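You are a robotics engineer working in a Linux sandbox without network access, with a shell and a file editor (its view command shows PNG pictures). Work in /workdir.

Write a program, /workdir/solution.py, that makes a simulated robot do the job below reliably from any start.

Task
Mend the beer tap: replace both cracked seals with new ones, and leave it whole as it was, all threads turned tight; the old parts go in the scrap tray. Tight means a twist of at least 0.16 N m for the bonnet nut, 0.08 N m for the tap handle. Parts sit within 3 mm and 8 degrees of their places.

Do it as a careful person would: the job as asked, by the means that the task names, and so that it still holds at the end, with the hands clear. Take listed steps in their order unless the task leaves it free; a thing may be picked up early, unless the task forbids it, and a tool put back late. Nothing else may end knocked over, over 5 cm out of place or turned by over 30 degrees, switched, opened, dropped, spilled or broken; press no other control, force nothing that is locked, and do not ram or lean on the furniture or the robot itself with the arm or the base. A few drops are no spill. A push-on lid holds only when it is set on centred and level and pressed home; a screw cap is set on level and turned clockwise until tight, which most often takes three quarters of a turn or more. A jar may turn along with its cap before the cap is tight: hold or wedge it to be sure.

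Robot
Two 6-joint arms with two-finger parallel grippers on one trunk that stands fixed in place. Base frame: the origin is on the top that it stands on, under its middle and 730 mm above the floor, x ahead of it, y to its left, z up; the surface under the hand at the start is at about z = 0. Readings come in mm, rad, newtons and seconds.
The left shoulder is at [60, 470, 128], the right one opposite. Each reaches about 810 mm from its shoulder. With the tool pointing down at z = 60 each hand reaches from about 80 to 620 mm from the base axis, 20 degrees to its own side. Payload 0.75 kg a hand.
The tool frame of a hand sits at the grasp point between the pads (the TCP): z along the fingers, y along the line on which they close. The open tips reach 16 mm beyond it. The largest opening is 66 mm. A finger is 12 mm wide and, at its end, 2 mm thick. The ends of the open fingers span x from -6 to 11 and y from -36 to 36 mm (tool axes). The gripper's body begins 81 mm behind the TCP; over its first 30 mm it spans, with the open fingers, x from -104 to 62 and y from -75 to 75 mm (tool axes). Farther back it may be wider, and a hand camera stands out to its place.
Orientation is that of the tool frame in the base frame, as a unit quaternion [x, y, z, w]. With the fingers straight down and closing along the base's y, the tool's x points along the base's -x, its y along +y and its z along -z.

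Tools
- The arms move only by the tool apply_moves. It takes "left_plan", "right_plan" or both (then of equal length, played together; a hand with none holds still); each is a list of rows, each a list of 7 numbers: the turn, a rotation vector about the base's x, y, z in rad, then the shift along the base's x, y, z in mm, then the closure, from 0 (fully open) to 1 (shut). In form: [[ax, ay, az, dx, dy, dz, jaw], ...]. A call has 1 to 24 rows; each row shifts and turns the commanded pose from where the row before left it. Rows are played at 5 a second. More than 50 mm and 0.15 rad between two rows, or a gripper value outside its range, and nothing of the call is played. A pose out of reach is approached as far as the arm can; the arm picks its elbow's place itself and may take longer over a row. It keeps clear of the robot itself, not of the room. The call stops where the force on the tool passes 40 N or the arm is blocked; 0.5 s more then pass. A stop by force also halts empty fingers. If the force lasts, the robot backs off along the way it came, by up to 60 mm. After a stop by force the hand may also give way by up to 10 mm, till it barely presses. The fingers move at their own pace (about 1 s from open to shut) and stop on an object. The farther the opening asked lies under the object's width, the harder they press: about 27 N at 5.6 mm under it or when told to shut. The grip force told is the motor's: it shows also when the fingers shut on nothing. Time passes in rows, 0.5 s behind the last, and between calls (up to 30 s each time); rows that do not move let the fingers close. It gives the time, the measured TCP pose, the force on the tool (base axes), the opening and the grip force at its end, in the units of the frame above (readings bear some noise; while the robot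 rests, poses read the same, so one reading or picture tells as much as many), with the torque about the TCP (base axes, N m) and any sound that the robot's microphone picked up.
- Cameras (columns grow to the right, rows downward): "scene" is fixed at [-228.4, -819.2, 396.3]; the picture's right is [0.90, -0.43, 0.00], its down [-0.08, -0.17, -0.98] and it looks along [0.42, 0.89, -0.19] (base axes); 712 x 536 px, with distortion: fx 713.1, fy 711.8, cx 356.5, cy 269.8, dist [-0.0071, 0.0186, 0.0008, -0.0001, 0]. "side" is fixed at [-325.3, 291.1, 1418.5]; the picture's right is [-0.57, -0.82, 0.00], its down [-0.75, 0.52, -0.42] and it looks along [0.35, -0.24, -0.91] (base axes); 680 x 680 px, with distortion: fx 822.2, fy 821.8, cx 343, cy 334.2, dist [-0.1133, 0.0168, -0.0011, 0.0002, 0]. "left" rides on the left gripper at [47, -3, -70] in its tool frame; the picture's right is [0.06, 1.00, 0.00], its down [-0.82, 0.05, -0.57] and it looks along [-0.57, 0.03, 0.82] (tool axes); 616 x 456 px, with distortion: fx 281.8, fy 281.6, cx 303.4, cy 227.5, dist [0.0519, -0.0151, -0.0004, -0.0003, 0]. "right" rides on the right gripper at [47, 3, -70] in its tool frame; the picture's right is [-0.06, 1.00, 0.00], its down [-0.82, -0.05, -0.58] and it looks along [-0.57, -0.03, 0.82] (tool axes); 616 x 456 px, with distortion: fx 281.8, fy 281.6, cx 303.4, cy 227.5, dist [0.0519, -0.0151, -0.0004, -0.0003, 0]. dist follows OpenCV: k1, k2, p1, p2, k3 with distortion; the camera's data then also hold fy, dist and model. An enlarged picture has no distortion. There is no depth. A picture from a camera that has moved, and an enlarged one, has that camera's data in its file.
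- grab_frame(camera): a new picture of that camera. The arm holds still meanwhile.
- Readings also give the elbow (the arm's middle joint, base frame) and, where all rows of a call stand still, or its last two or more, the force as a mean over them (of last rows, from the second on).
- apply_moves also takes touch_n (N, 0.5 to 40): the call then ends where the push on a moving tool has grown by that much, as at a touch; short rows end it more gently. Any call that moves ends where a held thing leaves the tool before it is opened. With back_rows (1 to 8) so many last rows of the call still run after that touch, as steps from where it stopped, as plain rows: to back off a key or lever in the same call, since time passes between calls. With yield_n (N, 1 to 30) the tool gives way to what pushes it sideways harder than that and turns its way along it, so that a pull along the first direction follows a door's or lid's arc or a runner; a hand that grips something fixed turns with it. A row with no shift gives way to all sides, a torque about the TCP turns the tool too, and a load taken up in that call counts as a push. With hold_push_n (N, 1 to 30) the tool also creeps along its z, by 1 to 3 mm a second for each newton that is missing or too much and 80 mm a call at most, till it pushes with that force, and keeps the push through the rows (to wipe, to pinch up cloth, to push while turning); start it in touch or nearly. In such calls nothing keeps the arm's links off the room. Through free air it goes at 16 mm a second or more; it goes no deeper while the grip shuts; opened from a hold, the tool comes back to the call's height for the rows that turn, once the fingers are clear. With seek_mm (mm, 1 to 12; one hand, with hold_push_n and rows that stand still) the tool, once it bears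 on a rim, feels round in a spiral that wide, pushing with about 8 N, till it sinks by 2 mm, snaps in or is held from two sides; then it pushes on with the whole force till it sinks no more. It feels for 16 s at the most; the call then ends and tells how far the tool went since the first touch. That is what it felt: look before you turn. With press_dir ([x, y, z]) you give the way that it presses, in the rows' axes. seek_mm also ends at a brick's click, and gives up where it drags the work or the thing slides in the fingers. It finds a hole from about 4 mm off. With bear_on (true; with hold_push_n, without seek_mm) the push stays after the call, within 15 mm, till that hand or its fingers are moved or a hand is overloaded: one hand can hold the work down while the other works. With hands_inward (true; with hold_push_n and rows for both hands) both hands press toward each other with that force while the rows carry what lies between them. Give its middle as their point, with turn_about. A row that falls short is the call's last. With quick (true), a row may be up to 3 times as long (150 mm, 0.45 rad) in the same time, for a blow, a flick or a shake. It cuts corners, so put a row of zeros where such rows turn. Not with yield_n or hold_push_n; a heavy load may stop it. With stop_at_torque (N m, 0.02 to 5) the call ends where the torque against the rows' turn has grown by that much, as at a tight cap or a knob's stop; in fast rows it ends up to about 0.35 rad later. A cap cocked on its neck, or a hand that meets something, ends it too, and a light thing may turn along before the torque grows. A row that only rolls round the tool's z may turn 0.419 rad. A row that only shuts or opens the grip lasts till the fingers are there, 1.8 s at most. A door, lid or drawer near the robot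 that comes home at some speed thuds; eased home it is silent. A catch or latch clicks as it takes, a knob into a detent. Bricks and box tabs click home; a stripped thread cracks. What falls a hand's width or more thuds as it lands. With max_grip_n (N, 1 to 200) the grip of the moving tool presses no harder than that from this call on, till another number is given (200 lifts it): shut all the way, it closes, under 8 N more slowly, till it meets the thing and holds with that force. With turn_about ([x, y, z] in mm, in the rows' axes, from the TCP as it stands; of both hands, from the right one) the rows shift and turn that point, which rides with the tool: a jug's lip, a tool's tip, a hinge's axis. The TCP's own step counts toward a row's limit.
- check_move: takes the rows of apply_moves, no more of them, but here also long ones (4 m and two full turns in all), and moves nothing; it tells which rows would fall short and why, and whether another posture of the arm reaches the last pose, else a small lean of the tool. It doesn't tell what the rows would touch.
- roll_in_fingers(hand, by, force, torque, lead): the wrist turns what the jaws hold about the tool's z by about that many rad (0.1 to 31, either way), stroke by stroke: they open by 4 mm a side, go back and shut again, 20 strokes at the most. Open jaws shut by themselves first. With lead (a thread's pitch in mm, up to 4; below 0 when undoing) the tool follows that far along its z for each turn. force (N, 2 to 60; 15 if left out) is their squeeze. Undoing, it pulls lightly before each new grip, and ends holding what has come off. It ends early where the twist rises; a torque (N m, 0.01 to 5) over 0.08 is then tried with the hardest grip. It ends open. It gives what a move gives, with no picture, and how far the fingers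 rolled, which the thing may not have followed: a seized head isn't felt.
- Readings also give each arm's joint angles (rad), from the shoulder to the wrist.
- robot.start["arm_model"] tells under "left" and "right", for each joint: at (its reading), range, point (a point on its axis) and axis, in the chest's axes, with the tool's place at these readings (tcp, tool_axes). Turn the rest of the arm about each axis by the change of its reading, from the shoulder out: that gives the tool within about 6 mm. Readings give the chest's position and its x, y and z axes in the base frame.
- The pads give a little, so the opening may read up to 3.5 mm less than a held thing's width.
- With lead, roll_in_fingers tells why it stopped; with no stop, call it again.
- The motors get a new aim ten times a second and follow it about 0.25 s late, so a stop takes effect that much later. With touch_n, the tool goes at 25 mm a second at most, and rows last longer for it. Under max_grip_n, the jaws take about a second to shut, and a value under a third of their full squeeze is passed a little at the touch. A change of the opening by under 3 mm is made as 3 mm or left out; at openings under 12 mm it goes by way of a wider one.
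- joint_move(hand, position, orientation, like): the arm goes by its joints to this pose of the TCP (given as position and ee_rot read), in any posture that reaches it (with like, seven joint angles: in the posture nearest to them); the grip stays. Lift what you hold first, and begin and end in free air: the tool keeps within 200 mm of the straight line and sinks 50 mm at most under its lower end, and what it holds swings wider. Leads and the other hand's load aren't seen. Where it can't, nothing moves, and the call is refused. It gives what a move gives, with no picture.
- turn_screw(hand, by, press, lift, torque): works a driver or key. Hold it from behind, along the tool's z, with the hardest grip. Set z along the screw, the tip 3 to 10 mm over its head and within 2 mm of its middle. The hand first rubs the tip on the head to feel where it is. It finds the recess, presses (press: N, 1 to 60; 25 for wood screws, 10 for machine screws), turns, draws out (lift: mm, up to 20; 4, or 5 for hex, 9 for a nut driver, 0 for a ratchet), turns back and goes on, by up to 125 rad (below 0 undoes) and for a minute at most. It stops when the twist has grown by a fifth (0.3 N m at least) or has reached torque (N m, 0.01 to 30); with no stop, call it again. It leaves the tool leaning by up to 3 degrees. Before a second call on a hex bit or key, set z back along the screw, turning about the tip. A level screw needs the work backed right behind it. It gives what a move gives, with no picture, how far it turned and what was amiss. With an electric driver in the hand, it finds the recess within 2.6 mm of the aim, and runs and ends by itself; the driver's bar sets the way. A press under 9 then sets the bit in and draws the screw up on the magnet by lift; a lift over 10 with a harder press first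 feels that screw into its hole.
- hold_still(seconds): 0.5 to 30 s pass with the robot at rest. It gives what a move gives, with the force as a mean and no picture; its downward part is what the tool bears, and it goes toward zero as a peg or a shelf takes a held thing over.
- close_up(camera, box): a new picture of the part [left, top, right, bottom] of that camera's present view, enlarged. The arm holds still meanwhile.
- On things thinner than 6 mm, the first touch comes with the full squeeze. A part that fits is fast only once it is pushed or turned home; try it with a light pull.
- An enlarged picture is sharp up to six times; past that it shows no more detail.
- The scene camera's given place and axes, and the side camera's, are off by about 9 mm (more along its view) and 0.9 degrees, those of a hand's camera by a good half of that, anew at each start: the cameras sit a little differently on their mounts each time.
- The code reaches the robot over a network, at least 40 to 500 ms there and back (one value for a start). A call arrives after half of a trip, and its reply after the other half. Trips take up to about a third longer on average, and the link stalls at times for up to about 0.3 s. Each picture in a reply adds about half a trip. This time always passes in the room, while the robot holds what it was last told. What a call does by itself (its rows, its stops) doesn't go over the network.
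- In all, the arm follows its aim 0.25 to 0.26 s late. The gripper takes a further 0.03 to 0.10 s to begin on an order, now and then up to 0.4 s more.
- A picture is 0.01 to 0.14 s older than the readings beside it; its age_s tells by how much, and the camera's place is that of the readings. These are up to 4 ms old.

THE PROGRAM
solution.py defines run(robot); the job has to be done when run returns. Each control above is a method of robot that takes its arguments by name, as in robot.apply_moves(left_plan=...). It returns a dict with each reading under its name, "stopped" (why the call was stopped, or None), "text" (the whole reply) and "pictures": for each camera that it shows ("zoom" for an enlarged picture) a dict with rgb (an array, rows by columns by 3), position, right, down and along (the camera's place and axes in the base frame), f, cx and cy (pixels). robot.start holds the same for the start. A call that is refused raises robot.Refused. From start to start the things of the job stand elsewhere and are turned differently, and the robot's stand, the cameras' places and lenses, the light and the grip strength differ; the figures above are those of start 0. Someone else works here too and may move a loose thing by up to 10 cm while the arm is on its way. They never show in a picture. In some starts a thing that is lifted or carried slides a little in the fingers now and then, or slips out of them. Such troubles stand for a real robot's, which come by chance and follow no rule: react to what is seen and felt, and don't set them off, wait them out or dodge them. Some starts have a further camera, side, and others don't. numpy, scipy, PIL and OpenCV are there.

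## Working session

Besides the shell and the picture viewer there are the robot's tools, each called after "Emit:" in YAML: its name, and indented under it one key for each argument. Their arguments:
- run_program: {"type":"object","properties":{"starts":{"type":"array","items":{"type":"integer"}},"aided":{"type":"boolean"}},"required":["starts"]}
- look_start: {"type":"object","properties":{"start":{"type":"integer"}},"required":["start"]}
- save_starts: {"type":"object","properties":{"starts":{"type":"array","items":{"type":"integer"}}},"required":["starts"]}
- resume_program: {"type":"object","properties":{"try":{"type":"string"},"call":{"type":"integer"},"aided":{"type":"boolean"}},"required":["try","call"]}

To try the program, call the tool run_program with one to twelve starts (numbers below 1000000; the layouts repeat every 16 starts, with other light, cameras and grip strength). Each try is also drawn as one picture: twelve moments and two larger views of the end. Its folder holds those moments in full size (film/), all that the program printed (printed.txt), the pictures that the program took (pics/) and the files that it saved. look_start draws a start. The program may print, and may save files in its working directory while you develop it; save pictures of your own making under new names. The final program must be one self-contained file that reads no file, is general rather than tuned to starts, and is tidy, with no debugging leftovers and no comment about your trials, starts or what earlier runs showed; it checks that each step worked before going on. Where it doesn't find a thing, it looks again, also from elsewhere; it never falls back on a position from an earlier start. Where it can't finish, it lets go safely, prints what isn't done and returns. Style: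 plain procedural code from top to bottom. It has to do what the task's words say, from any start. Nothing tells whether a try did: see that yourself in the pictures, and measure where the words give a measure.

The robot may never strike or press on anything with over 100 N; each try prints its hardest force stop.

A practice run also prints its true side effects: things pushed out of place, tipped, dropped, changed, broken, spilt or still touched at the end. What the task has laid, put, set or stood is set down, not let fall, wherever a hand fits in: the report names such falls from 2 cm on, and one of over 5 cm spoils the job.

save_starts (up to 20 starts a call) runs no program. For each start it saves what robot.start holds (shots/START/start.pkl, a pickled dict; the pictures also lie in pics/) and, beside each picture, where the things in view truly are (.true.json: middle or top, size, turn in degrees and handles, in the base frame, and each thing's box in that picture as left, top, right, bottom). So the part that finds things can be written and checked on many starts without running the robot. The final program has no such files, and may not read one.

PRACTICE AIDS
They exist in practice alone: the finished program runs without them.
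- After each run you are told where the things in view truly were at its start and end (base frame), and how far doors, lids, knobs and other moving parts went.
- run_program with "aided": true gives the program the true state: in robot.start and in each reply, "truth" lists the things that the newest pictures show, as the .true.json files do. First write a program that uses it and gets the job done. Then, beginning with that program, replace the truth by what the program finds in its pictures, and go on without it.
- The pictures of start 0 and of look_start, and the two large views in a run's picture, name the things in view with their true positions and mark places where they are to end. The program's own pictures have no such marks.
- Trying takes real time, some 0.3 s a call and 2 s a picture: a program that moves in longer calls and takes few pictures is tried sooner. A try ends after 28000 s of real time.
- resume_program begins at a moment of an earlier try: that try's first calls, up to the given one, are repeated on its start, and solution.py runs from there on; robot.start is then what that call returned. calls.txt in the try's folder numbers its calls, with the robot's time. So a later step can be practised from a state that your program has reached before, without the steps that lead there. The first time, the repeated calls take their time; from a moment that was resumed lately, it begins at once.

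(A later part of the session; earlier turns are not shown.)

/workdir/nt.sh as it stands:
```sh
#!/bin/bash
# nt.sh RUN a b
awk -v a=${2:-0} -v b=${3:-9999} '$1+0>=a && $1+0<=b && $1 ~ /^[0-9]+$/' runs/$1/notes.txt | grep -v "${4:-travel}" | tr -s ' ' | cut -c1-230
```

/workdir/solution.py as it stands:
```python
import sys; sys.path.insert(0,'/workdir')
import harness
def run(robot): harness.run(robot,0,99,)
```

```bash
cd /workdir; grep -n "def turn_tight" -B2 -A62 src/g_job.py; grep -n "def ease_back" -A22 src/g_job.py; grep -n "TWIST_MARGIN" src/*.py | head -3; ./nt.sh 092_start167 540 900 zzz | cut -c1-200 | head -120
```

```text
425-
426-
427:def turn_tight(job, hand, part):
428-    """One clockwise stroke. Returns the twist that the part has borne at the end of its thread, or 0 if it is not there yet."""
429-    if not roll_to(job, hand, STROKE / 2 - 0.2, step=0.3, stop_at_torque=part.tight):
430-        return 0.0
431-    twists = []
432-    for _ in range(6):
433-        roll(job, hand, 0.06)
434-        twists.append(hand.moment)
435-    note("   twists", np.array(twists) * 100)  # DEV
436-    return np.median(twists[-3:])
437-
438-
439-def ease_back(job, hand):
440-    """Tightening the handle has sprung the lever past the end of its play: turn both back to the middle of it."""
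441-    start, back = hand.read, 0.045 + 0.42 * np.clip(hand.moment, 0.2, 0.55)
442-    for _ in range(14):
443-        roll(job, hand, -0.04)
444-        note("   ease", back, rotvec(hand.read[:3, :3] @ start[:3, :3].T)[2], hand.moment)  # DEV
445-        if rotvec(hand.read[:3, :3] @ start[:3, :3].T)[2] > back:
446-            break
447-
448-
449-# ---------------------------------------------------------------- the steps
450-def unscrew(job, part):
451-    if part not in job.fitted:
452-        return
453-    hand, _ = best_hand(job, job.hands, part, [], UPRIGHT)
454-    take(job, hand, part, [], UPRIGHT)
455-    for stroke in range(12):
456-        if comes_off(job, hand):
457-            break
458-        regrip(job, hand, part, STROKE / 2, stroke * STROKE_RISE)
459-        roll_to(job, hand, -STROKE / 2, **({"stop_at_torque": 0.45} if stroke else {}))
460-    else:
461-        raise Trouble(f"the {part.name} doesn't come off")
462-    roll_to(job, hand, joints_for(hand, hand.aim)[0])
463-    lift(job, hand)
464-    put_aside(job, hand)
465-
466-
467-def scrap(job, seal):
468-    hand = job.hands[1]
469-    if is_scrapped(job, seal):
470-        return
471-    find_tray_again(job, hand)
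472-    fetch(job, [hand], seal, [], LEANS)
473-    set_down(job, hand, tray_spots(job))
474-    find_tray_again(job, hand)
475-    if not is_scrapped(job, seal):
476-        raise Trouble(f"the {seal.name} isn't in the tray")
477-
478-
479-def lay_ready(job, seal):
480-    """Choose the seal that goes under the lever, one that the lever hems in if there is such, and see to it that the right hand can get it."""
481-    left, right = job.hands
482-    other, seat = job.new[1], [seat_of(job, seal)]
483-    hemmed_in = [best_hand(job, job.hands, spare, seat, LEANS)[1] > HARD for spare in job.new]
484-    lever_pose, job.lever.pose = job.lever.pose, NOWHERE
485-    costs = [best_grip(job, right, spare, seat, LEANS)[1] for spare in job.new]
486-    job.lever.pose = lever_pose
487-    note("   right costs", costs, hemmed_in)  # DEV
488-    if min(costs) > HARD:
489-        costs = [100 + best_grip(job, left, spare, [], LEANS)[1] for spare in job.new]
439:def ease_back(job, hand):
440-    """Tightening the handle has sprung the lever past the end of its play: turn both back to the middle of it."""
441-    start, back = hand.read, 0.045 + 0.42 * np.clip(hand.moment, 0.2, 0.55)
442-    for _ in range(14):
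443-        roll(job, hand, -0.04)
444-        note("   ease", back, rotvec(hand.read[:3, :3] @ start[:3, :3].T)[2], hand.moment)  # DEV
445-        if rotvec(hand.read[:3, :3] @ start[:3, :3].T)[2] > back:
446-            break
447-
448-
449-# ---------------------------------------------------------------- the steps
450-def unscrew(job, part):
451-    if part not in job.fitted:
452-        return
453-    hand, _ = best_hand(job, job.hands, part, [], UPRIGHT)
454-    take(job, hand, part, [], UPRIGHT)
455-    for stroke in range(12):
456-        if comes_off(job, hand):
457-            break
458-        regrip(job, hand, part, STROKE / 2, stroke * STROKE_RISE)
459-        roll_to(job, hand, -STROKE / 2, **({"stop_at_torque": 0.45} if stroke else {}))
460-    else:
461-        raise Trouble(f"the {part.name} doesn't come off")
src/g_job.py:387:TWIST_MARGIN = 0.15  # N m, for the wrist's friction and the noise of its reading
src/g_job.py:591:        if twist > part.tight + TWIST_MARGIN:
543 regrip 8.61 2.81 [-0.2 0.9]
549 regrip 3.61 0.81 [-0.7 -0.1]
554 regrip 0.41 0.41 [-0.8 -0.2]
557 STOP right stopped in row 12 (right hand): the torque grew by the amount asked; the commanded pose is now the measured one
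563 twists [18.0 20.0 7.0 26.0 29.0 29.0]
565 regrip -1.79 -1.79 [1.6 -0.5]
568 STOP right stopped in row 2 (right hand): the torque grew by the amount asked; the commanded pose is now the measured one
574 twists [19.0 55.0 61.0 65.0 57.0 23.0]
578 tap right 0.81 332 0 [-0.3 0.1 0.8] [-0.1 -0.2 0.1]
580 part bonnet nut 0.92 [-0.1 -0.0 0.2] [-0.2 -0.0 0.0]
580 TRUTH [(w seal,125,1,93,43,0),( lever,126,0,109,-94,0),(w seal,126,1,113,-14,0),(et nut,125,0,103,108,0),(handle,128,-308,35,-128,0)]
580 == 11 screw the tap handle tight
580 ready? right 4.66
580 TAKE right tap handle
581 grip 4.96 [0.0 0.0 -0.0 -15.0]
581 travel right [130.1 -308.1 99.3] via [204.3 204.3 204.3] merit 0.00
585 loose tap handle 0.80 [130.7 -309.0 0.7] 0 77211111101121
589 settled 1 [0.1 1.4 -1.3] lag [1.4 1.9 -11.4] [0.4 -0.9 -1.2] elbow 2.39 [-1.2 -0.4 -1.0]
591 part tap handle 0.77 [-0.4 0.1 0.1] [0.0 0.4 0.0]
592 settled 0 [0.4 -0.4 1.0] lag [1.6 1.7 -10.9] [0.1 -0.8 -1.4] elbow 2.40 [-0.6 0.1 -0.4]
594 gap 25.80
597 in hand 0.90 1 [-0.9 -0.2 56.0] [0.3 -0.2 0.0]
597 travel right [131.3 -1.8 237.2] via [152.8 237.2] merit -0.54
601 ERR tap handle [0.4 0.6 0.4] tool [0.8 0.1 -0.4]
601 settled 1 [-0.4 -0.9 0.4] lag [1.4 -1.5 -2.1] [1.1 -0.4 -1.5] elbow 0.71 [0.7 0.2 -0.1]
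603 in hand 0.76 7 [-0.9 -0.2 55.9] [0.3 -0.2 0.0]
605 tap right 0.83 336 0 [-0.5 0.0 0.3] [0.0 -0.1 -0.2]
609 ERR tap handle [0.4 0.7 1.1] tool [0.8 0.0 -1.1]
609 settled 3 [-0.5 0.2 -1.3] lag [1.5 -0.4 -2.9] [1.4 -0.3 -1.5] elbow 0.84 [-0.0 0.3 -0.0]
609 down 11 [0.5 -0.2 12.3] 0.00
610 down 8 [-0.2 -0.3 8.0] -0.20
611 down 5 [-0.4 -0.4 2.5] 0.60
612 down 3.50 [-0.2 -0.8 1.8] 0.80
613 down 2.00 [-0.2 -0.1 1.7] 0.80
614 down 0.50 [-0.6 -0.4 0.3] 0.80
615 down -1.00 [-0.7 -0.7 0.3] -1.00
616 down -2.50 [-0.6 -0.5 0.2] 2.30
617 down -4.00 [-0.4 -0.2 0.2] 3.60
618 down -5.50 [-0.4 -0.1 0.1] 5.70
620 pull 8 0.70 -16.10 25.80
624 regrip 4.23 2.23 [-2.2 -1.0]
630 regrip 3.73 -3.37 [-0.5 -0.6]
636 regrip -2.27 -1.37 [-1.6 0.3]
641 regrip -0.37 -0.37 [-1.6 0.1]
644 STOP right stopped in row 14 (right hand): the torque grew by the amount asked; the commanded pose is now the measured one
650 twists [8.0 20.0 23.0 33.0 38.0 50.0]
651 ease 0.26 0.01 0.23
652 ease 0.26 0.04 0.16
653 ease 0.26 0.07 0.06
654 ease 0.26 0.11 0.03
655 ease 0.26 0.15 -0.04
656 ease 0.26 0.18 -0.03
657 ease 0.26 0.23 -0.04
658 ease 0.26 0.27 0.00
662 tap right 0.87 396 0 [0.3 -0.1 -0.2] [0.3 0.1 -0.1]
664 askew tap handle [61.1 30.8 39.2 32.8 23.8 37.6 19.8 40.5 28.0] [-0.2 -0.0 0.4] 0.11
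664 TRUTH [(w seal,125,1,93,45,0),( lever,125,0,109,-90,0),(w seal,125,0,113,-14,0),(et nut,125,0,103,108,0),(handle,125,0,175,132,0)]
664 == 12 stand the tap handle upright
664 lean [-0.1 0.0 0.0]
664 TRUTH [(w seal,125,1,93,45,0),( lever,125,0,109,-90,0),(w seal,125,0,113,-14,0),(et nut,125,0,103,108,0),(handle,125,0,175,132,0)]
664 travel right [230.0 -360.0 200.0] via [259.4 200.0] merit 0.00
665 travel left [230.0 360.0 200.0] via [205.7 200.0] merit 0.00
666 travel right [230.0 -360.0 200.0] via [203.6 200.0] merit 0.00
```

```bash
cd /workdir; d=$(echo runs/092_start167); for f in $d/*; do [ -f $f ] && echo $f; done; grep -v '^ *[0-9]* *  ' $d/printed.txt | tail -15 | cut -c1-200; for s in 166 182 161 177 200 168 169 167 170 171 173 175; do echo $s $(./nt.sh 092_start$s 0 2000 zzz | grep -i "twists" | tail -1) $(./nt.sh 092_start$s 0 2000 zzz | grep TRUTH | head -1 | grep -o '(handle[^)]*)') $(./nt.sh 092_start$s 0 2000 zzz | grep TRUTH | tail -1 | grep -o '(handle[^)]*)'); done
```

```text
runs/092_start167/calls.txt
runs/092_start167/film.png
runs/092_start167/fit_0031_0.jpg
runs/092_start167/fit_0031_1.jpg
runs/092_start167/fit_0031_2.jpg
runs/092_start167/fit_0031_3.jpg
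runs/092_start167/fit_0031_4.jpg
runs/092_start167/fit_0031_5.jpg
runs/092_start167/fit_0031_6.jpg
runs/092_start167/fit_0031_7.jpg
runs/092_start167/fit_0036_8.jpg
runs/092_start167/fit_0040_9.jpg
runs/092_start167/fit_0045_10.jpg
runs/092_start167/fit_0047_11.jpg
runs/092_start167/fit_0053_12.jpg
runs/092_start167/fit_0055_13.jpg
runs/092_start167/fit_0104_14.jpg
runs/092_start167/fit_0109_15.jpg
runs/092_start167/fit_0119_16.jpg
runs/092_start167/fit_0123_17.jpg
runs/092_start167/fit_0125_18.jpg
runs/092_start167/fit_0130_19.jpg
runs/092_start167/fit_0132_20.jpg
runs/092_start167/fit_0182_21.jpg
runs/092_start167/fit_0186_22.jpg
runs/092_start167/fit_0195_23.jpg
runs/092_start167/fit_0199_24.jpg
runs/092_start167/fit_0203_25.jpg
runs/092_start167/fit_0205_26.jpg
runs/092_start167/fit_0211_27.jpg
runs/092_start167/fit_0213_28.jpg
runs/092_start167/fit_0229_29.jpg
runs/092_start167/fit_0232_30.jpg
runs/092_start167/fit_0241_31.jpg
runs/092_start167/fit_0245_32.jpg
runs/092_start167/fit_0250_33.jpg
runs/092_start167/fit_0252_34.jpg
runs/092_start167/fit_0257_35.jpg
runs/092_start167/fit_0259_36.jpg
runs/092_start167/fit_0268_37.jpg
runs/092_start167/fit_0273_38.jpg
runs/092_start167/fit_0277_39.jpg
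runs/092_start167/fit_0279_40.jpg
runs/092_start167/fit_0284_41.jpg
runs/092_start167/fit_0286_42.jpg
runs/092_start167/fit_0299_43.jpg
runs/092_start167/fit_0302_44.jpg
runs/092_start167/fit_0311_45.jpg
runs/092_start167/fit_0315_46.jpg
runs/092_start167/fit_0319_47.jpg
runs/092_start167/fit_0321_48.jpg
runs/092_start167/fit_0326_49.jpg
runs/092_start167/fit_0339_50.jpg
runs/092_start167/fit_0344_51.jpg
runs/092_start167/fit_0346_52.jpg
runs/092_start167/fit_0366_53.jpg
runs/092_start167/fit_0368_54.jpg
runs/092_start167/fit_0373_55.jpg
runs/092_start167/fit_0379_56.jpg
runs/092_start167/fit_0381_57.jpg
runs/092_start167/fit_0386_58.jpg
runs/092_start167/fit_0388_59.jpg
runs/092_start167/fit_0390_60.jpg
runs/092_start167/fit_0423_61.jpg
runs/092_start167/fit_0425_62.jpg
runs/092_start167/fit_0429_63.jpg
runs/092_start167/fit_0434_64.jpg
runs/092_start167/fit_0450_65.jpg
runs/092_start167/fit_0454_66.jpg
runs/092_start167/fit_0456_67.jpg
runs/092_start167/fit_0483_68.jpg
runs/092_start167/fit_0485_69.jpg
runs/092_start167/fit_0490_70.jpg
runs/092_start167/fit_0495_71.jpg
runs/092_start167/fit_0502_72.jpg
runs/092_start167/fit_0507_73.jpg
runs/092_start167/fit_0509_74.jpg
runs/092_start167/fit_0578_75.jpg
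runs/092_start167/fit_0580_76.jpg
runs/092_start167/fit_0585_77.jpg
runs/092_start167/fit_0591_78.jpg
runs/092_start167/fit_0597_79.jpg
runs/092_start167/fit_0603_80.jpg
runs/092_start167/fit_0605_81.jpg
runs/092_start167/fit_0662_82.jpg
runs/092_start167/fit_0664_83.jpg
runs/092_start167/job1.pkl
runs/092_start167/job10.pkl
runs/092_start167/job11.pkl
runs/092_start167/job12.pkl
runs/092_start167/job13.pkl
runs/092_start167/job2.pkl
runs/092_start167/job3.pkl
runs/092_start167/job4.pkl
runs/092_start167/job5.pkl
runs/092_start167/job6.pkl
runs/092_start167/job7.pkl
runs/092_start167/job8.pkl
runs/092_start167/job9.pkl
runs/092_start167/log.pkl
runs/092_start167/notes.txt
runs/092_start167/printed.txt
runs/092_start167/solution.py
runs/092_start167/view_0031_0.pkl
runs/092_start167/view_0031_1.pkl
runs/092_start167/view_0031_2.pkl
runs/092_start167/view_0031_3.pkl
runs/092_start167/view_0031_4.pkl
runs/092_start167/view_0031_5.pkl
runs/092_start167/view_0031_6.pkl
runs/092_start167/view_0031_7.pkl
runs/092_start167/view_0036_8.pkl
runs/092_start167/view_0040_9.pkl
runs/092_start167/view_0045_10.pkl
runs/092_start167/view_0047_11.pkl
runs/092_start167/view_0053_12.pkl
runs/092_start167/view_0055_13.pkl
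runs/092_start167/view_0104_14.pkl
runs/092_start167/view_0109_15.pkl
runs/092_start167/view_0119_16.pkl
runs/092_start167/view_0123_17.pkl
runs/092_start167/view_0125_18.pkl
runs/092_start167/view_0130_19.pkl
runs/092_start167/view_0132_20.pkl
runs/092_start167/view_0182_21.pkl
runs/092_start167/view_0186_22.pkl
runs/092_start167/view_0195_23.pkl
runs/092_start167/view_0199_24.pkl
runs/092_start167/view_0203_25.pkl
runs/092_start167/view_0205_26.pkl
runs/092_start167/view_0211_27.pkl
runs/092_start167/view_0213_28.pkl
runs/092_start167/view_0229_29.pkl
runs/092_start167/view_0232_30.pkl
runs/092_start167/view_0241_31.pkl
runs/092_start167/view_0245_32.pkl
runs/092_start167/view_0250_33.pkl
runs/092_start167/view_0252_34.pkl
runs/092_start167/view_0257_35.pkl
runs/092_start167/view_0259_36.pkl
runs/092_start167/view_0268_37.pkl
runs/092_start167/view_0273_38.pkl
runs/092_start167/view_0277_39.pkl
runs/092_start167/view_0279_40.pkl
runs/092_start167/view_0284_41.pkl
runs/092_start167/view_0286_42.pkl
runs/092_start167/view_0299_43.pkl
runs/092_start167/view_0302_44.pkl
runs/092_start167/view_0311_45.pkl
runs/092_start167/view_0315_46.pkl
runs/092_start167/view_0319_47.pkl
runs/092_start167/view_0321_48.pkl
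runs/092_start167/view_0326_49.pkl
runs/092_start167/view_0339_50.pkl
runs/092_start167/view_0344_51.pkl
runs/092_start167/view_0346_52.pkl
runs/092_start167/view_0366_53.pkl
runs/092_start167/view_0368_54.pkl
runs/092_start167/view_0373_55.pkl
runs/092_start167/view_0379_56.pkl
runs/092_start167/view_0381_57.pkl
runs/092_start167/view_0386_58.pkl
runs/092_start167/view_0388_59.pkl
runs/092_start167/view_0390_60.pkl
runs/092_start167/view_0423_61.pkl
runs/092_start167/view_0425_62.pkl
runs/092_start167/view_0429_63.pkl
runs/092_start167/view_0434_64.pkl
runs/092_start167/view_0450_65.pkl
runs/092_start167/view_0454_66.pkl
runs/092_start167/view_0456_67.pkl
runs/092_start167/view_0483_68.pkl
runs/092_start167/view_0485_69.pkl
runs/092_start167/view_0490_70.pkl
runs/092_start167/view_0495_71.pkl
runs/092_start167/view_0502_72.pkl
runs/092_start167/view_0507_73.pkl
runs/092_start167/view_0509_74.pkl
runs/092_start167/view_0578_75.pkl
runs/092_start167/view_0580_76.pkl
runs/092_start167/view_0585_77.pkl
runs/092_start167/view_0591_78.pkl
runs/092_start167/view_0597_79.pkl
runs/092_start167/view_0603_80.pkl
runs/092_start167/view_0605_81.pkl
runs/092_start167/view_0662_82.pkl
runs/092_start167/view_0664_83.pkl
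done 667

166 662 twists [7.0 5.0 12.0 18.0 46.0 38.0] (handle,275,-50,175,-90,0) (handle,276,-50,175,61,0)
182 653 twists [0.0 3.0 11.0 23.0 39.0 49.0] (handle,275,-50,175,-90,0) (handle,276,-50,175,66,0)
161 663 twists [6.0 5.0 14.0 28.0 44.0 50.0] (handle,125,0,175,-90,0) (handle,125,0,175,69,0)
177 712 twists [-1.0 2.0 8.0 17.0 26.0 46.0] (handle,125,0,175,-90,0) (handle,126,0,175,65,0)
200 660 twists [9.0 17.0 21.0 24.0 36.0 30.0] (handle,125,0,175,-90,0) (handle,125,0,175,42,0)
168 622 twists [3.0 0.0 14.0 21.0 32.0 41.0] (handle,125,0,175,-90,0) (handle,126,0,175,75,0)
169 750 twists [14.0 21.0 18.0 27.0 43.0 48.0] (handle,175,-50,175,-90,0) (handle,175,-50,175,80,0)
167 650 twists [8.0 20.0 23.0 33.0 38.0 50.0] (handle,125,0,175,-90,0) (handle,125,0,175,132,0)
170 761 twists [0.0 20.0 28.0 32.0 35.0 46.0] (handle,275,50,175,-90,0) (handle,275,50,175,63,0)
171 609 twists [13.0 26.0 39.0 30.0 41.0 50.0] (handle,175,50,175,-90,0) (handle,175,51,175,42,0)
173 628 twists [5.0 15.0 15.0 21.0 36.0 37.0] (handle,275,50,175,-90,0) (handle,274,50,175,73,0)
175 770 twists [15.0 19.0 20.0 32.0 35.0 42.0] (handle,175,50,175,-90,0) (handle,175,50,175,79,0)
```

```bash
cd /workdir; cp -r src src_ctx15a; cp final.py final_e102.py; cp final.py solution.py; python -m py_compile solution.py && md5sum final.py solution.py; grep -n "open(\|pickle\|import " solution.py | head -20
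```

```text
8efa525874c8ed0a1688992270d329a5  final.py
8efa525874c8ed0a1688992270d329a5  solution.py
7:import re
8:from itertools import islice, product
9:from types import SimpleNamespace
11:import cv2
12:import numpy as np
13:from scipy.spatial.transform import Rotation
```

Emit:
run_program:
  starts: [212,213,214,215,216,217,218,219,220,221,222,223]
  aided: false

```text
start 212: the program ran to its end; ended at 1255 s after 710 calls; force stops 0; side effects: none; picture: runs/093_start212/film.png
truly, at the start (base frame, mm): new seal middle [279.0, 222.0, 5.0], turned -170.0 degrees; tap lever middle [175.0, -50.0, 109.0], turned -90.0 degrees; new seal middle [255.0, 141.0, 5.0], turned -134.0 degrees; bonnet nut middle [175.0, -50.0, 103.0], turned -90.0 degrees; tap handle middle [175.0, -50.0, 175.0], turned -90.0 degrees; tap scrap top [128.0, -266.0, 4.0], turned -89.0 degrees; leaflet middle [409.0, -106.0, 133.0], turned -88.0 degrees; scrap tray middle [128.0, -266.0, 13.0], turned -89.0 degrees
truly, at the end (base frame, mm): new seal middle [175.0, -50.0, 113.0], turned -75.0 degrees; tap lever middle [175.0, -50.0, 109.0], turned -92.0 degrees; new seal middle [175.0, -50.0, 93.0], turned -22.0 degrees; bonnet nut middle [175.0, -50.0, 103.0], turned 123.0 degrees; tap handle middle [175.0, -51.0, 175.0], turned 71.0 degrees; cracked seal middle [129.0, -289.0, 9.0], turned -56.0 degrees; cracked seal middle [130.0, -245.0, 9.0], turned -98.0 degrees; tap scrap top [128.0, -266.0, 4.0], turned -89.0 degrees; scrap tray middle [128.0, -266.0, 13.0], turned -89.0 degrees; spares block middle [174.0, 163.0, 8.0], turned -92.0 degrees; leaflet middle [409.0, -106.0, 133.0], turned -88.0 degrees
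The bonnet nut is tight, with a twist of 0.49 N m.
The tap handle is tight, with a twist of 0.43 N m.
The tap is mended.

start 213: the program ran to its end; ended at 973 s after 620 calls; force stops 0; side effects: none; picture: runs/093_start213/film.png
truly, at the start (base frame, mm): new seal middle [271.0, 112.0, 5.0], turned -19.0 degrees; tap lever middle [225.0, 0.0, 109.0], turned -90.0 degrees; new seal middle [298.0, 213.0, 5.0], turned 154.0 degrees; bonnet nut middle [225.0, 0.0, 103.0], turned -90.0 degrees; tap handle middle [225.0, 0.0, 175.0], turned -90.0 degrees; tap scrap top [134.0, -193.0, 4.0], turned -110.0 degrees; leaflet middle [479.0, 95.0, 133.0], turned -97.0 degrees; spares block middle [157.0, 235.0, 8.0], turned -96.0 degrees; scrap tray middle [134.0, -193.0, 13.0], turned -110.0 degrees
truly, at the end (base frame, mm): new seal middle [224.0, 0.0, 93.0], turned -77.0 degrees; tap lever middle [224.0, 0.0, 109.0], turned -90.0 degrees; new seal middle [224.0, 0.0, 113.0], turned 148.0 degrees; bonnet nut middle [225.0, 0.0, 103.0], turned 100.0 degrees; tap handle middle [224.0, 0.0, 175.0], turned 74.0 degrees; cracked seal middle [128.0, -212.0, 9.0], turned -32.0 degrees; cracked seal middle [140.0, -174.0, 9.0], turned -86.0 degrees; tap scrap top [134.0, -193.0, 4.0], turned -110.0 degrees; spares block middle [157.0, 235.0, 8.0], turned -96.0 degrees; scrap tray middle [134.0, -193.0, 13.0], turned -110.0 degrees; leaflet middle [479.0, 95.0, 133.0], turned -97.0 degrees
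The bonnet nut is tight, with a twist of 0.36 N m.
The tap handle is tight, with a twist of 0.26 N m.
The tap is mended.

start 214: the program ran to its end; ended at 1168 s after 703 calls; force stops 0; side effects: none; picture: runs/093_start214/film.png
truly, at the start (base frame, mm): new seal middle [304.0, 284.0, 5.0], turned -72.0 degrees; tap lever middle [275.0, -50.0, 109.0], turned -90.0 degrees; new seal middle [174.0, 6.0, 5.0], turned -10.0 degrees; bonnet nut middle [275.0, -50.0, 103.0], turned -90.0 degrees; tap handle middle [275.0, -50.0, 175.0], turned -90.0 degrees; tap scrap top [292.0, -284.0, 4.0], turned -63.0 degrees; scrap tray middle [292.0, -284.0, 13.0], turned -63.0 degrees; leaflet middle [535.0, -81.0, 133.0], turned -76.0 degrees
truly, at the end (base frame, mm): new seal middle [275.0, -50.0, 113.0], turned 11.0 degrees; tap lever middle [275.0, -50.0, 109.0], turned -91.0 degrees; new seal middle [275.0, -51.0, 93.0], turned 4.0 degrees; bonnet nut middle [275.0, -50.0, 103.0], turned 111.0 degrees; tap handle middle [275.0, -50.0, 175.0], turned 58.0 degrees; cracked seal middle [311.0, -293.0, 9.0], turned -93.0 degrees; cracked seal middle [278.0, -265.0, 9.0], turned -94.0 degrees; tap scrap top [292.0, -284.0, 4.0], turned -63.0 degrees; scrap tray middle [292.0, -284.0, 13.0], turned -63.0 degrees; spares block middle [190.0, 137.0, 8.0], turned -55.0 degrees; leaflet middle [535.0, -81.0, 133.0], turned -76.0 degrees
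Mishap: the upper new seal isn't where it was.
The bonnet nut is tight, with a twist of 0.64 N m.
The tap handle is tight, with a twist of 0.23 N m.
The tap is mended.

start 215: the program ran to its end; ended at 1019 s after 618 calls; force stops 0; side effects: none; picture: runs/093_start215/film.png
truly, at the start (base frame, mm): new seal middle [97.0, 110.0, 5.0], turned -1.0 degrees; tap lever middle [125.0, 0.0, 109.0], turned -90.0 degrees; new seal middle [259.0, 279.0, 5.0], turned -28.0 degrees; bonnet nut middle [125.0, 0.0, 103.0], turned -90.0 degrees; tap handle middle [125.0, 0.0, 175.0], turned -90.0 degrees; tap scrap top [151.0, -184.0, 4.0], turned -102.0 degrees; leaflet middle [358.0, -17.0, 133.0], turned -84.0 degrees; scrap tray middle [151.0, -184.0, 13.0], turned -102.0 degrees; spares block middle [99.0, 244.0, 8.0], turned -83.0 degrees
truly, at the end (base frame, mm): new seal middle [125.0, 0.0, 93.0], turned 42.0 degrees; tap lever middle [125.0, -1.0, 109.0], turned -91.0 degrees; new seal middle [125.0, 0.0, 113.0], turned -21.0 degrees; bonnet nut middle [125.0, 0.0, 103.0], turned 109.0 degrees; tap handle middle [125.0, -1.0, 175.0], turned 119.0 degrees; cracked seal middle [145.0, -203.0, 9.0], turned -51.0 degrees; tap scrap top [151.0, -184.0, 4.0], turned -102.0 degrees; spares block middle [99.0, 244.0, 8.0], turned -83.0 degrees; scrap tray middle [151.0, -184.0, 13.0], turned -102.0 degrees; leaflet middle [358.0, -17.0, 133.0], turned -84.0 degrees
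The bonnet nut is tight, with a twist of 0.55 N m.
The tap handle is tight, with a twist of 0.23 N m.
The tap is mended.

start 216: the program ran to its end; ended at 1127 s after 689 calls; force stops 0; side effects: none; picture: runs/093_start216/film.png
truly, at the start (base frame, mm): new seal middle [192.0, 105.0, 5.0], turned 74.0 degrees; tap lever middle [125.0, 0.0, 109.0], turned -90.0 degrees; new seal middle [110.0, 286.0, 11.0], turned -175.0 degrees; bonnet nut middle [125.0, 0.0, 103.0], turned -90.0 degrees; tap handle middle [125.0, 0.0, 175.0], turned -90.0 degrees; tap scrap top [284.0, -213.0, 4.0], turned -95.0 degrees; leaflet middle [351.0, 96.0, 133.0], turned -97.0 degrees; spares block middle [89.0, 218.0, 8.0], turned -84.0 degrees; scrap tray middle [284.0, -213.0, 13.0], turned -95.0 degrees
truly, at the end (base frame, mm): new seal middle [125.0, -1.0, 93.0], turned 161.0 degrees; tap lever middle [126.0, 0.0, 109.0], turned -91.0 degrees; new seal middle [125.0, 0.0, 113.0], turned -63.0 degrees; bonnet nut middle [125.0, 0.0, 103.0], turned 110.0 degrees; tap handle middle [126.0, 0.0, 175.0], turned 70.0 degrees; cracked seal middle [282.0, -192.0, 9.0], turned -154.0 degrees; cracked seal middle [280.0, -234.0, 9.0], turned -90.0 degrees; tap scrap top [284.0, -213.0, 4.0], turned -95.0 degrees; scrap tray middle [284.0, -213.0, 13.0], turned -95.0 degrees; spares block middle [88.0, 218.0, 8.0], turned -83.0 degrees; leaflet middle [351.0, 96.0, 133.0], turned -97.0 degrees
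The bonnet nut is tight, with a twist of 0.58 N m.
The tap handle is tight, with a twist of 0.41 N m.
The tap is mended.

start 217: the program ran to its end; ended at 1050 s after 628 calls; force stops 0; side effects: none; picture: runs/093_start217/film.png
truly, at the start (base frame, mm): new seal middle [261.0, 200.0, 5.0], turned -57.0 degrees; tap lever middle [175.0, -50.0, 109.0], turned -90.0 degrees; new seal middle [258.0, -23.0, 13.0], turned 24.0 degrees; bonnet nut middle [175.0, -50.0, 103.0], turned -90.0 degrees; tap handle middle [175.0, -50.0, 175.0], turned -90.0 degrees; tap scrap top [217.0, -260.0, 4.0], turned -80.0 degrees; leaflet middle [426.0, -15.0, 133.0], turned -84.0 degrees; scrap tray middle [217.0, -260.0, 13.0], turned -80.0 degrees; spares block middle [120.0, 61.0, 8.0], turned -115.0 degrees
truly, at the end (base frame, mm): new seal middle [175.0, -50.0, 113.0], turned 4.0 degrees; tap lever middle [175.0, -50.0, 109.0], turned -92.0 degrees; new seal middle [176.0, -50.0, 93.0], turned 171.0 degrees; bonnet nut middle [175.0, -50.0, 103.0], turned 58.0 degrees; tap handle middle [175.0, -50.0, 175.0], turned 69.0 degrees; cracked seal middle [224.0, -278.0, 9.0], turned -149.0 degrees; cracked seal middle [214.0, -243.0, 9.0], turned -88.0 degrees; tap scrap top [218.0, -259.0, 4.0], turned -80.0 degrees; scrap tray middle [218.0, -259.0, 13.0], turned -80.0 degrees; spares block middle [120.0, 61.0, 8.0], turned -115.0 degrees; leaflet middle [426.0, -15.0, 133.0], turned -84.0 degrees
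The bonnet nut is tight, with a twist of 0.59 N m.
The tap handle is tight, with a twist of 0.39 N m.
The tap is mended.

start 218: the program ran to its end; ended at 1275 s after 721 calls; force stops 0; side effects: none; picture: runs/093_start218/film.png
truly, at the start (base frame, mm): new seal middle [354.0, 111.0, 11.0], turned 109.0 degrees; tap lever middle [275.0, 50.0, 109.0], turned -90.0 degrees; new seal middle [145.0, 49.0, 5.0], turned -161.0 degrees; bonnet nut middle [275.0, 50.0, 103.0], turned -90.0 degrees; tap handle middle [275.0, 50.0, 175.0], turned -90.0 degrees; tap scrap top [275.0, -164.0, 4.0], turned -58.0 degrees; spares block middle [238.0, 242.0, 8.0], turned -58.0 degrees; leaflet middle [542.0, 112.0, 133.0], turned -93.0 degrees; narrow segment middle [313.0, -743.0, 13.0], turned -98.0 degrees; scrap tray middle [275.0, -164.0, 13.0], turned -58.0 degrees; narrow segment middle [208.0, -747.0, 13.0], turned -79.0 degrees
truly, at the end (base frame, mm): new seal middle [275.0, 50.0, 113.0], turned 58.0 degrees; new seal middle [274.0, 50.0, 93.0], turned 145.0 degrees; bonnet nut middle [275.0, 50.0, 103.0], turned 109.0 degrees; tap handle middle [275.0, 50.0, 175.0], turned 39.0 degrees; cracked seal middle [292.0, -179.0, 9.0], turned -45.0 degrees; cracked seal middle [265.0, -145.0, 9.0], turned 169.0 degrees; tap scrap top [275.0, -164.0, 4.0], turned -58.0 degrees; spares block middle [238.0, 242.0, 8.0], turned -58.0 degrees; scrap tray middle [275.0, -164.0, 13.0], turned -58.0 degrees; leaflet middle [542.0, 112.0, 133.0], turned -93.0 degrees; narrow segment middle [208.0, -747.0, 13.0], turned -79.0 degrees; narrow segment middle [313.0, -743.0, 13.0], turned -98.0 degrees
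Mishap: the upper cracked seal isn't where it was.
The bonnet nut is tight, with a twist of 0.69 N m.
The tap handle is tight, with a twist of 0.30 N m.
The tap is mended.

start 219: the program ran to its end; ended at 1079 s after 626 calls; force stops 0; side effects: none; picture: runs/093_start219/film.png
truly, at the start (base frame, mm): new seal middle [213.0, 148.0, 5.0], turned 74.0 degrees; tap lever middle [175.0, 50.0, 109.0], turned -90.0 degrees; new seal middle [285.0, 82.0, 5.0], turned -149.0 degrees; bonnet nut middle [175.0, 50.0, 103.0], turned -90.0 degrees; tap handle middle [175.0, 50.0, 175.0], turned -90.0 degrees; tap scrap top [136.0, -222.0, 4.0], turned -96.0 degrees; leaflet middle [418.0, 45.0, 133.0], turned -90.0 degrees; spares block middle [108.0, 143.0, 8.0], turned -126.0 degrees; narrow segment middle [213.0, -743.0, 13.0], turned -98.0 degrees; scrap tray middle [136.0, -222.0, 13.0], turned -96.0 degrees
truly, at the end (base frame, mm): new seal middle [175.0, 50.0, 93.0], turned 66.0 degrees; tap lever middle [174.0, 50.0, 109.0], turned -90.0 degrees; new seal middle [174.0, 50.0, 113.0], turned 61.0 degrees; bonnet nut middle [175.0, 50.0, 103.0], turned 117.0 degrees; tap handle middle [174.0, 50.0, 175.0], turned 63.0 degrees; cracked seal middle [117.0, -241.0, 9.0], turned -66.0 degrees; cracked seal middle [136.0, -204.0, 9.0], turned -17.0 degrees; tap scrap top [136.0, -222.0, 4.0], turned -96.0 degrees; scrap tray middle [136.0, -222.0, 13.0], turned -96.0 degrees; spares block middle [108.0, 143.0, 8.0], turned -126.0 degrees; leaflet middle [418.0, 45.0, 133.0], turned -90.0 degrees; narrow segment middle [213.0, -743.0, 13.0], turned -98.0 degrees; narrow segment middle [108.0, -747.0, 13.0], turned -79.0 degrees
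The bonnet nut is tight, with a twist of 0.65 N m.
The tap handle is tight, with a twist of 0.54 N m.
The tap is mended.

start 220: the program ran to its end; ended at 988 s after 605 calls; force stops 0; side effects: none; picture: runs/093_start220/film.png
truly, at the start (base frame, mm): new seal middle [159.0, 337.0, 5.0], turned -180.0 degrees; tap lever middle [175.0, 50.0, 109.0], turned -90.0 degrees; new seal middle [111.0, 164.0, 5.0], turned 109.0 degrees; bonnet nut middle [175.0, 50.0, 103.0], turned -90.0 degrees; tap handle middle [175.0, 50.0, 175.0], turned -90.0 degrees; tap scrap top [187.0, -197.0, 4.0], turned -84.0 degrees; leaflet middle [421.0, 92.0, 133.0], turned -97.0 degrees; spares block middle [237.0, 268.0, 8.0], turned -106.0 degrees; narrow segment middle [213.0, -743.0, 13.0], turned -98.0 degrees; scrap tray middle [187.0, -197.0, 13.0], turned -84.0 degrees
truly, at the end (base frame, mm): new seal middle [175.0, 50.0, 113.0], turned -104.0 degrees; tap lever middle [175.0, 50.0, 109.0], turned -89.0 degrees; new seal middle [175.0, 50.0, 93.0], turned 118.0 degrees; bonnet nut middle [175.0, 50.0, 103.0], turned 108.0 degrees; tap handle middle [175.0, 50.0, 175.0], turned 69.0 degrees; cracked seal middle [191.0, -217.0, 9.0], turned -123.0 degrees; cracked seal middle [190.0, -173.0, 9.0], turned 171.0 degrees; tap scrap top [187.0, -197.0, 4.0], turned -84.0 degrees; spares block middle [237.0, 268.0, 8.0], turned -106.0 degrees; scrap tray middle [187.0, -197.0, 13.0], turned -84.0 degrees; leaflet middle [421.0, 92.0, 133.0], turned -97.0 degrees
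The bonnet nut is tight, with a twist of 0.35 N m.
The tap handle is tight, with a twist of 0.38 N m.
The tap is mended.

start 221: the program ran to its end; ended at 1249 s after 682 calls; force stops 0; side effects: none; picture: runs/093_start221/film.png
truly, at the start (base frame, mm): new seal middle [186.0, 164.0, 5.0], turned -20.0 degrees; tap lever middle [275.0, 50.0, 109.0], turned -90.0 degrees; new seal middle [345.0, 120.0, 9.0], turned -162.0 degrees; bonnet nut middle [275.0, 50.0, 103.0], turned -90.0 degrees; tap handle middle [275.0, 50.0, 175.0], turned -90.0 degrees; tap scrap top [302.0, -168.0, 4.0], turned -119.0 degrees; spares block middle [333.0, 279.0, 8.0], turned -77.0 degrees; leaflet middle [543.0, 39.0, 133.0], turned -80.0 degrees; narrow segment middle [313.0, -743.0, 13.0], turned -98.0 degrees; narrow segment middle [208.0, -747.0, 13.0], turned -79.0 degrees; scrap tray middle [302.0, -168.0, 13.0], turned -119.0 degrees
truly, at the end (base frame, mm): new seal middle [275.0, 51.0, 93.0], turned -23.0 degrees; tap lever middle [275.0, 50.0, 109.0], turned -92.0 degrees; new seal middle [275.0, 50.0, 113.0], turned 108.0 degrees; bonnet nut middle [275.0, 50.0, 103.0], turned 113.0 degrees; tap handle middle [275.0, 51.0, 175.0], turned 69.0 degrees; cracked seal middle [272.0, -182.0, 9.0], turned -9.0 degrees; cracked seal middle [311.0, -152.0, 9.0], turned -2.0 degrees; tap scrap top [302.0, -168.0, 4.0], turned -119.0 degrees; spares block middle [333.0, 279.0, 8.0], turned -77.0 degrees; scrap tray middle [302.0, -168.0, 13.0], turned -119.0 degrees; narrow segment middle [208.0, -747.0, 13.0], turned -79.0 degrees; narrow segment middle [313.0, -743.0, 13.0], turned -98.0 degrees
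The bonnet nut is tight, with a twist of 0.36 N m.
The tap handle is tight, with a twist of 0.32 N m.
The tap is mended.

start 222: the program ran to its end; ended at 1140 s after 626 calls; force stops 0; side effects: none; picture: runs/093_start222/film.png
truly, at the start (base frame, mm): new seal middle [255.0, 259.0, 5.0], turned -88.0 degrees; tap lever middle [175.0, -50.0, 109.0], turned -90.0 degrees; new seal middle [227.0, 92.0, 5.0], turned -49.0 degrees; bonnet nut middle [175.0, -50.0, 103.0], turned -90.0 degrees; tap handle middle [175.0, -50.0, 175.0], turned -90.0 degrees; tap scrap top [193.0, -288.0, 4.0], turned -109.0 degrees; leaflet middle [399.0, -127.0, 133.0], turned -88.0 degrees; spares block middle [116.0, 138.0, 8.0], turned -86.0 degrees; scrap tray middle [193.0, -288.0, 13.0], turned -109.0 degrees
truly, at the end (base frame, mm): new seal middle [175.0, -50.0, 113.0], turned -11.0 degrees; tap lever middle [175.0, -50.0, 109.0], turned -90.0 degrees; new seal middle [175.0, -51.0, 93.0], turned 36.0 degrees; bonnet nut middle [175.0, -50.0, 103.0], turned 116.0 degrees; tap handle middle [175.0, -50.0, 175.0], turned 77.0 degrees; cracked seal middle [186.0, -307.0, 9.0], turned -35.0 degrees; cracked seal middle [198.0, -271.0, 9.0], turned -90.0 degrees; tap scrap top [193.0, -288.0, 4.0], turned -109.0 degrees; scrap tray middle [193.0, -288.0, 13.0], turned -109.0 degrees; leaflet middle [399.0, -127.0, 133.0], turned -88.0 degrees; spares block middle [116.0, 138.0, 8.0], turned -86.0 degrees
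The bonnet nut is tight, with a twist of 0.59 N m.
The tap handle is tight, with a twist of 0.41 N m.
The tap is mended.

start 223: the program ran to its end; ended at 722 s after 456 calls; force stops 1, the hardest at 40 N; side effects: none; picture: runs/093_start223/film.png
truly, at the start (base frame, mm): new seal middle [218.0, 147.0, 5.0], turned 113.0 degrees; tap lever middle [175.0, 50.0, 109.0], turned -90.0 degrees; new seal middle [136.0, 98.0, 11.0], turned -112.0 degrees; bonnet nut middle [175.0, 50.0, 103.0], turned -90.0 degrees; tap handle middle [175.0, 50.0, 175.0], turned -90.0 degrees; tap scrap top [201.0, -168.0, 4.0], turned -80.0 degrees; leaflet middle [452.0, 132.0, 133.0], turned -82.0 degrees; spares block middle [247.0, 243.0, 8.0], turned -81.0 degrees; narrow segment middle [213.0, -743.0, 13.0], turned -98.0 degrees
truly, at the end (base frame, mm): new seal middle [202.0, 43.0, 13.0], turned 41.0 degrees; tap lever middle [204.0, 347.0, 11.0], turned -54.0 degrees; new seal middle [136.0, 98.0, 11.0], turned -112.0 degrees; bonnet nut middle [112.0, -59.0, 20.0], turned 23.0 degrees; tap handle middle [121.0, 269.0, 35.0], turned -8.0 degrees; cracked seal middle [209.0, -184.0, 9.0], turned -117.0 degrees; cracked seal middle [193.0, -153.0, 9.0], turned 8.0 degrees; tap scrap top [201.0, -168.0, 4.0], turned -80.0 degrees; spares block middle [247.0, 243.0, 8.0], turned -81.0 degrees; scrap tray middle [201.0, -168.0, 13.0], turned -80.0 degrees; leaflet middle [452.0, 132.0, 133.0], turned -82.0 degrees
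Mishap: the lower new seal isn't on the tap.
Mishap: the right hand can't get at the lower new seal.
Mishap: the right hand can't get at the lower new seal.
Mishap: the right hand can't get at the lower new seal.
Mishap: the right hand can't get at the lower new seal.
Mishap: the right hand can't get at the lower new seal.
Stopped: the right hand can't get at the lower new seal. Not done: fit the lower new seal, put the lever back, fit the upper new seal, screw the bonnet nut tight, screw the tap handle tight, stand the tap handle upright.
```

```bash
cd /workdir; cat pm.py; tail -40 runs/093_start223/calls.txt | cut -c1-200; ls runs/093_start223/pics | wc -l; ls runs/093_start223/pics | tail -40 | grep -v json | tr '\n' ' '
```

```text
import sys,cv2,numpy as np,glob,re
run=sys.argv[1]; a,b=int(sys.argv[2]),int(sys.argv[3]); W=int(sys.argv[4]) if len(sys.argv)>4 else 400
fs=sorted((int(re.findall(r'(\d+)_zoom',f)[0]),f) for f in glob.glob(f'runs/{run}/pics/*_zoom.png'))
ims=[]
for n,f in fs:
    if a<=n<=b:
        im=cv2.resize(cv2.imread(f),(W,W*3//4),interpolation=cv2.INTER_AREA); cv2.putText(im,str(n),(4,20),0,.7,(0,255,255),2); ims.append(im)
c=1600//W
while len(ims)%c: ims.append(ims[0]*0)
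cv2.imwrite('tmp/m.png',np.vstack([np.hstack(ims[i:i+c]) for i in range(0,len(ims),c)]))
417 652.4 s close_up
418 653.6 s hold_still
419 653.7 s close_up
420 659.4 s apply_moves
421 663.5 s apply_moves
422 665.1 s apply_moves
423 666.2 s apply_moves
424 668.2 s apply_moves
425 669.3 s hold_still
426 669.4 s close_up
427 670.6 s hold_still
428 670.7 s close_up
429 676.1 s apply_moves
430 681.0 s apply_moves
431 682.1 s hold_still
432 682.2 s close_up
433 686.9 s apply_moves
434 689.5 s apply_moves
435 691.9 s apply_moves
436 692.9 s hold_still
437 693.0 s close_up
438 695.3 s apply_moves
439 697.7 s apply_moves
440 700.5 s apply_moves
441 703.1 s apply_moves
442 704.0 s apply_moves
443 705.0 s apply_moves
444 706.0 s apply_moves
445 707.0 s apply_moves
446 708.0 s apply_moves
447 709.0 s apply_moves
448 710.0 s apply_moves
449 711.2 s apply_moves
450 712.8 s apply_moves
451 713.9 s hold_still
452 714.0 s close_up
453 718.4 s apply_moves
454 719.8 s apply_moves
455 720.8 s apply_moves
456 722.3 s apply_moves
150
398_zoom.png 404_zoom.png 406_zoom.png 419_zoom.png 421_zoom.png 428_zoom.png 430_zoom.png 434_zoom.png 436_zoom.png 444_zoom.png 446_zoom.png 453_zoom.png 455_zoom.png 463_zoom.png 465_zoom.png 472_zoom.png 474_zoom.png 478_zoom.png 484_zoom.png 499_zoom.png 
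```

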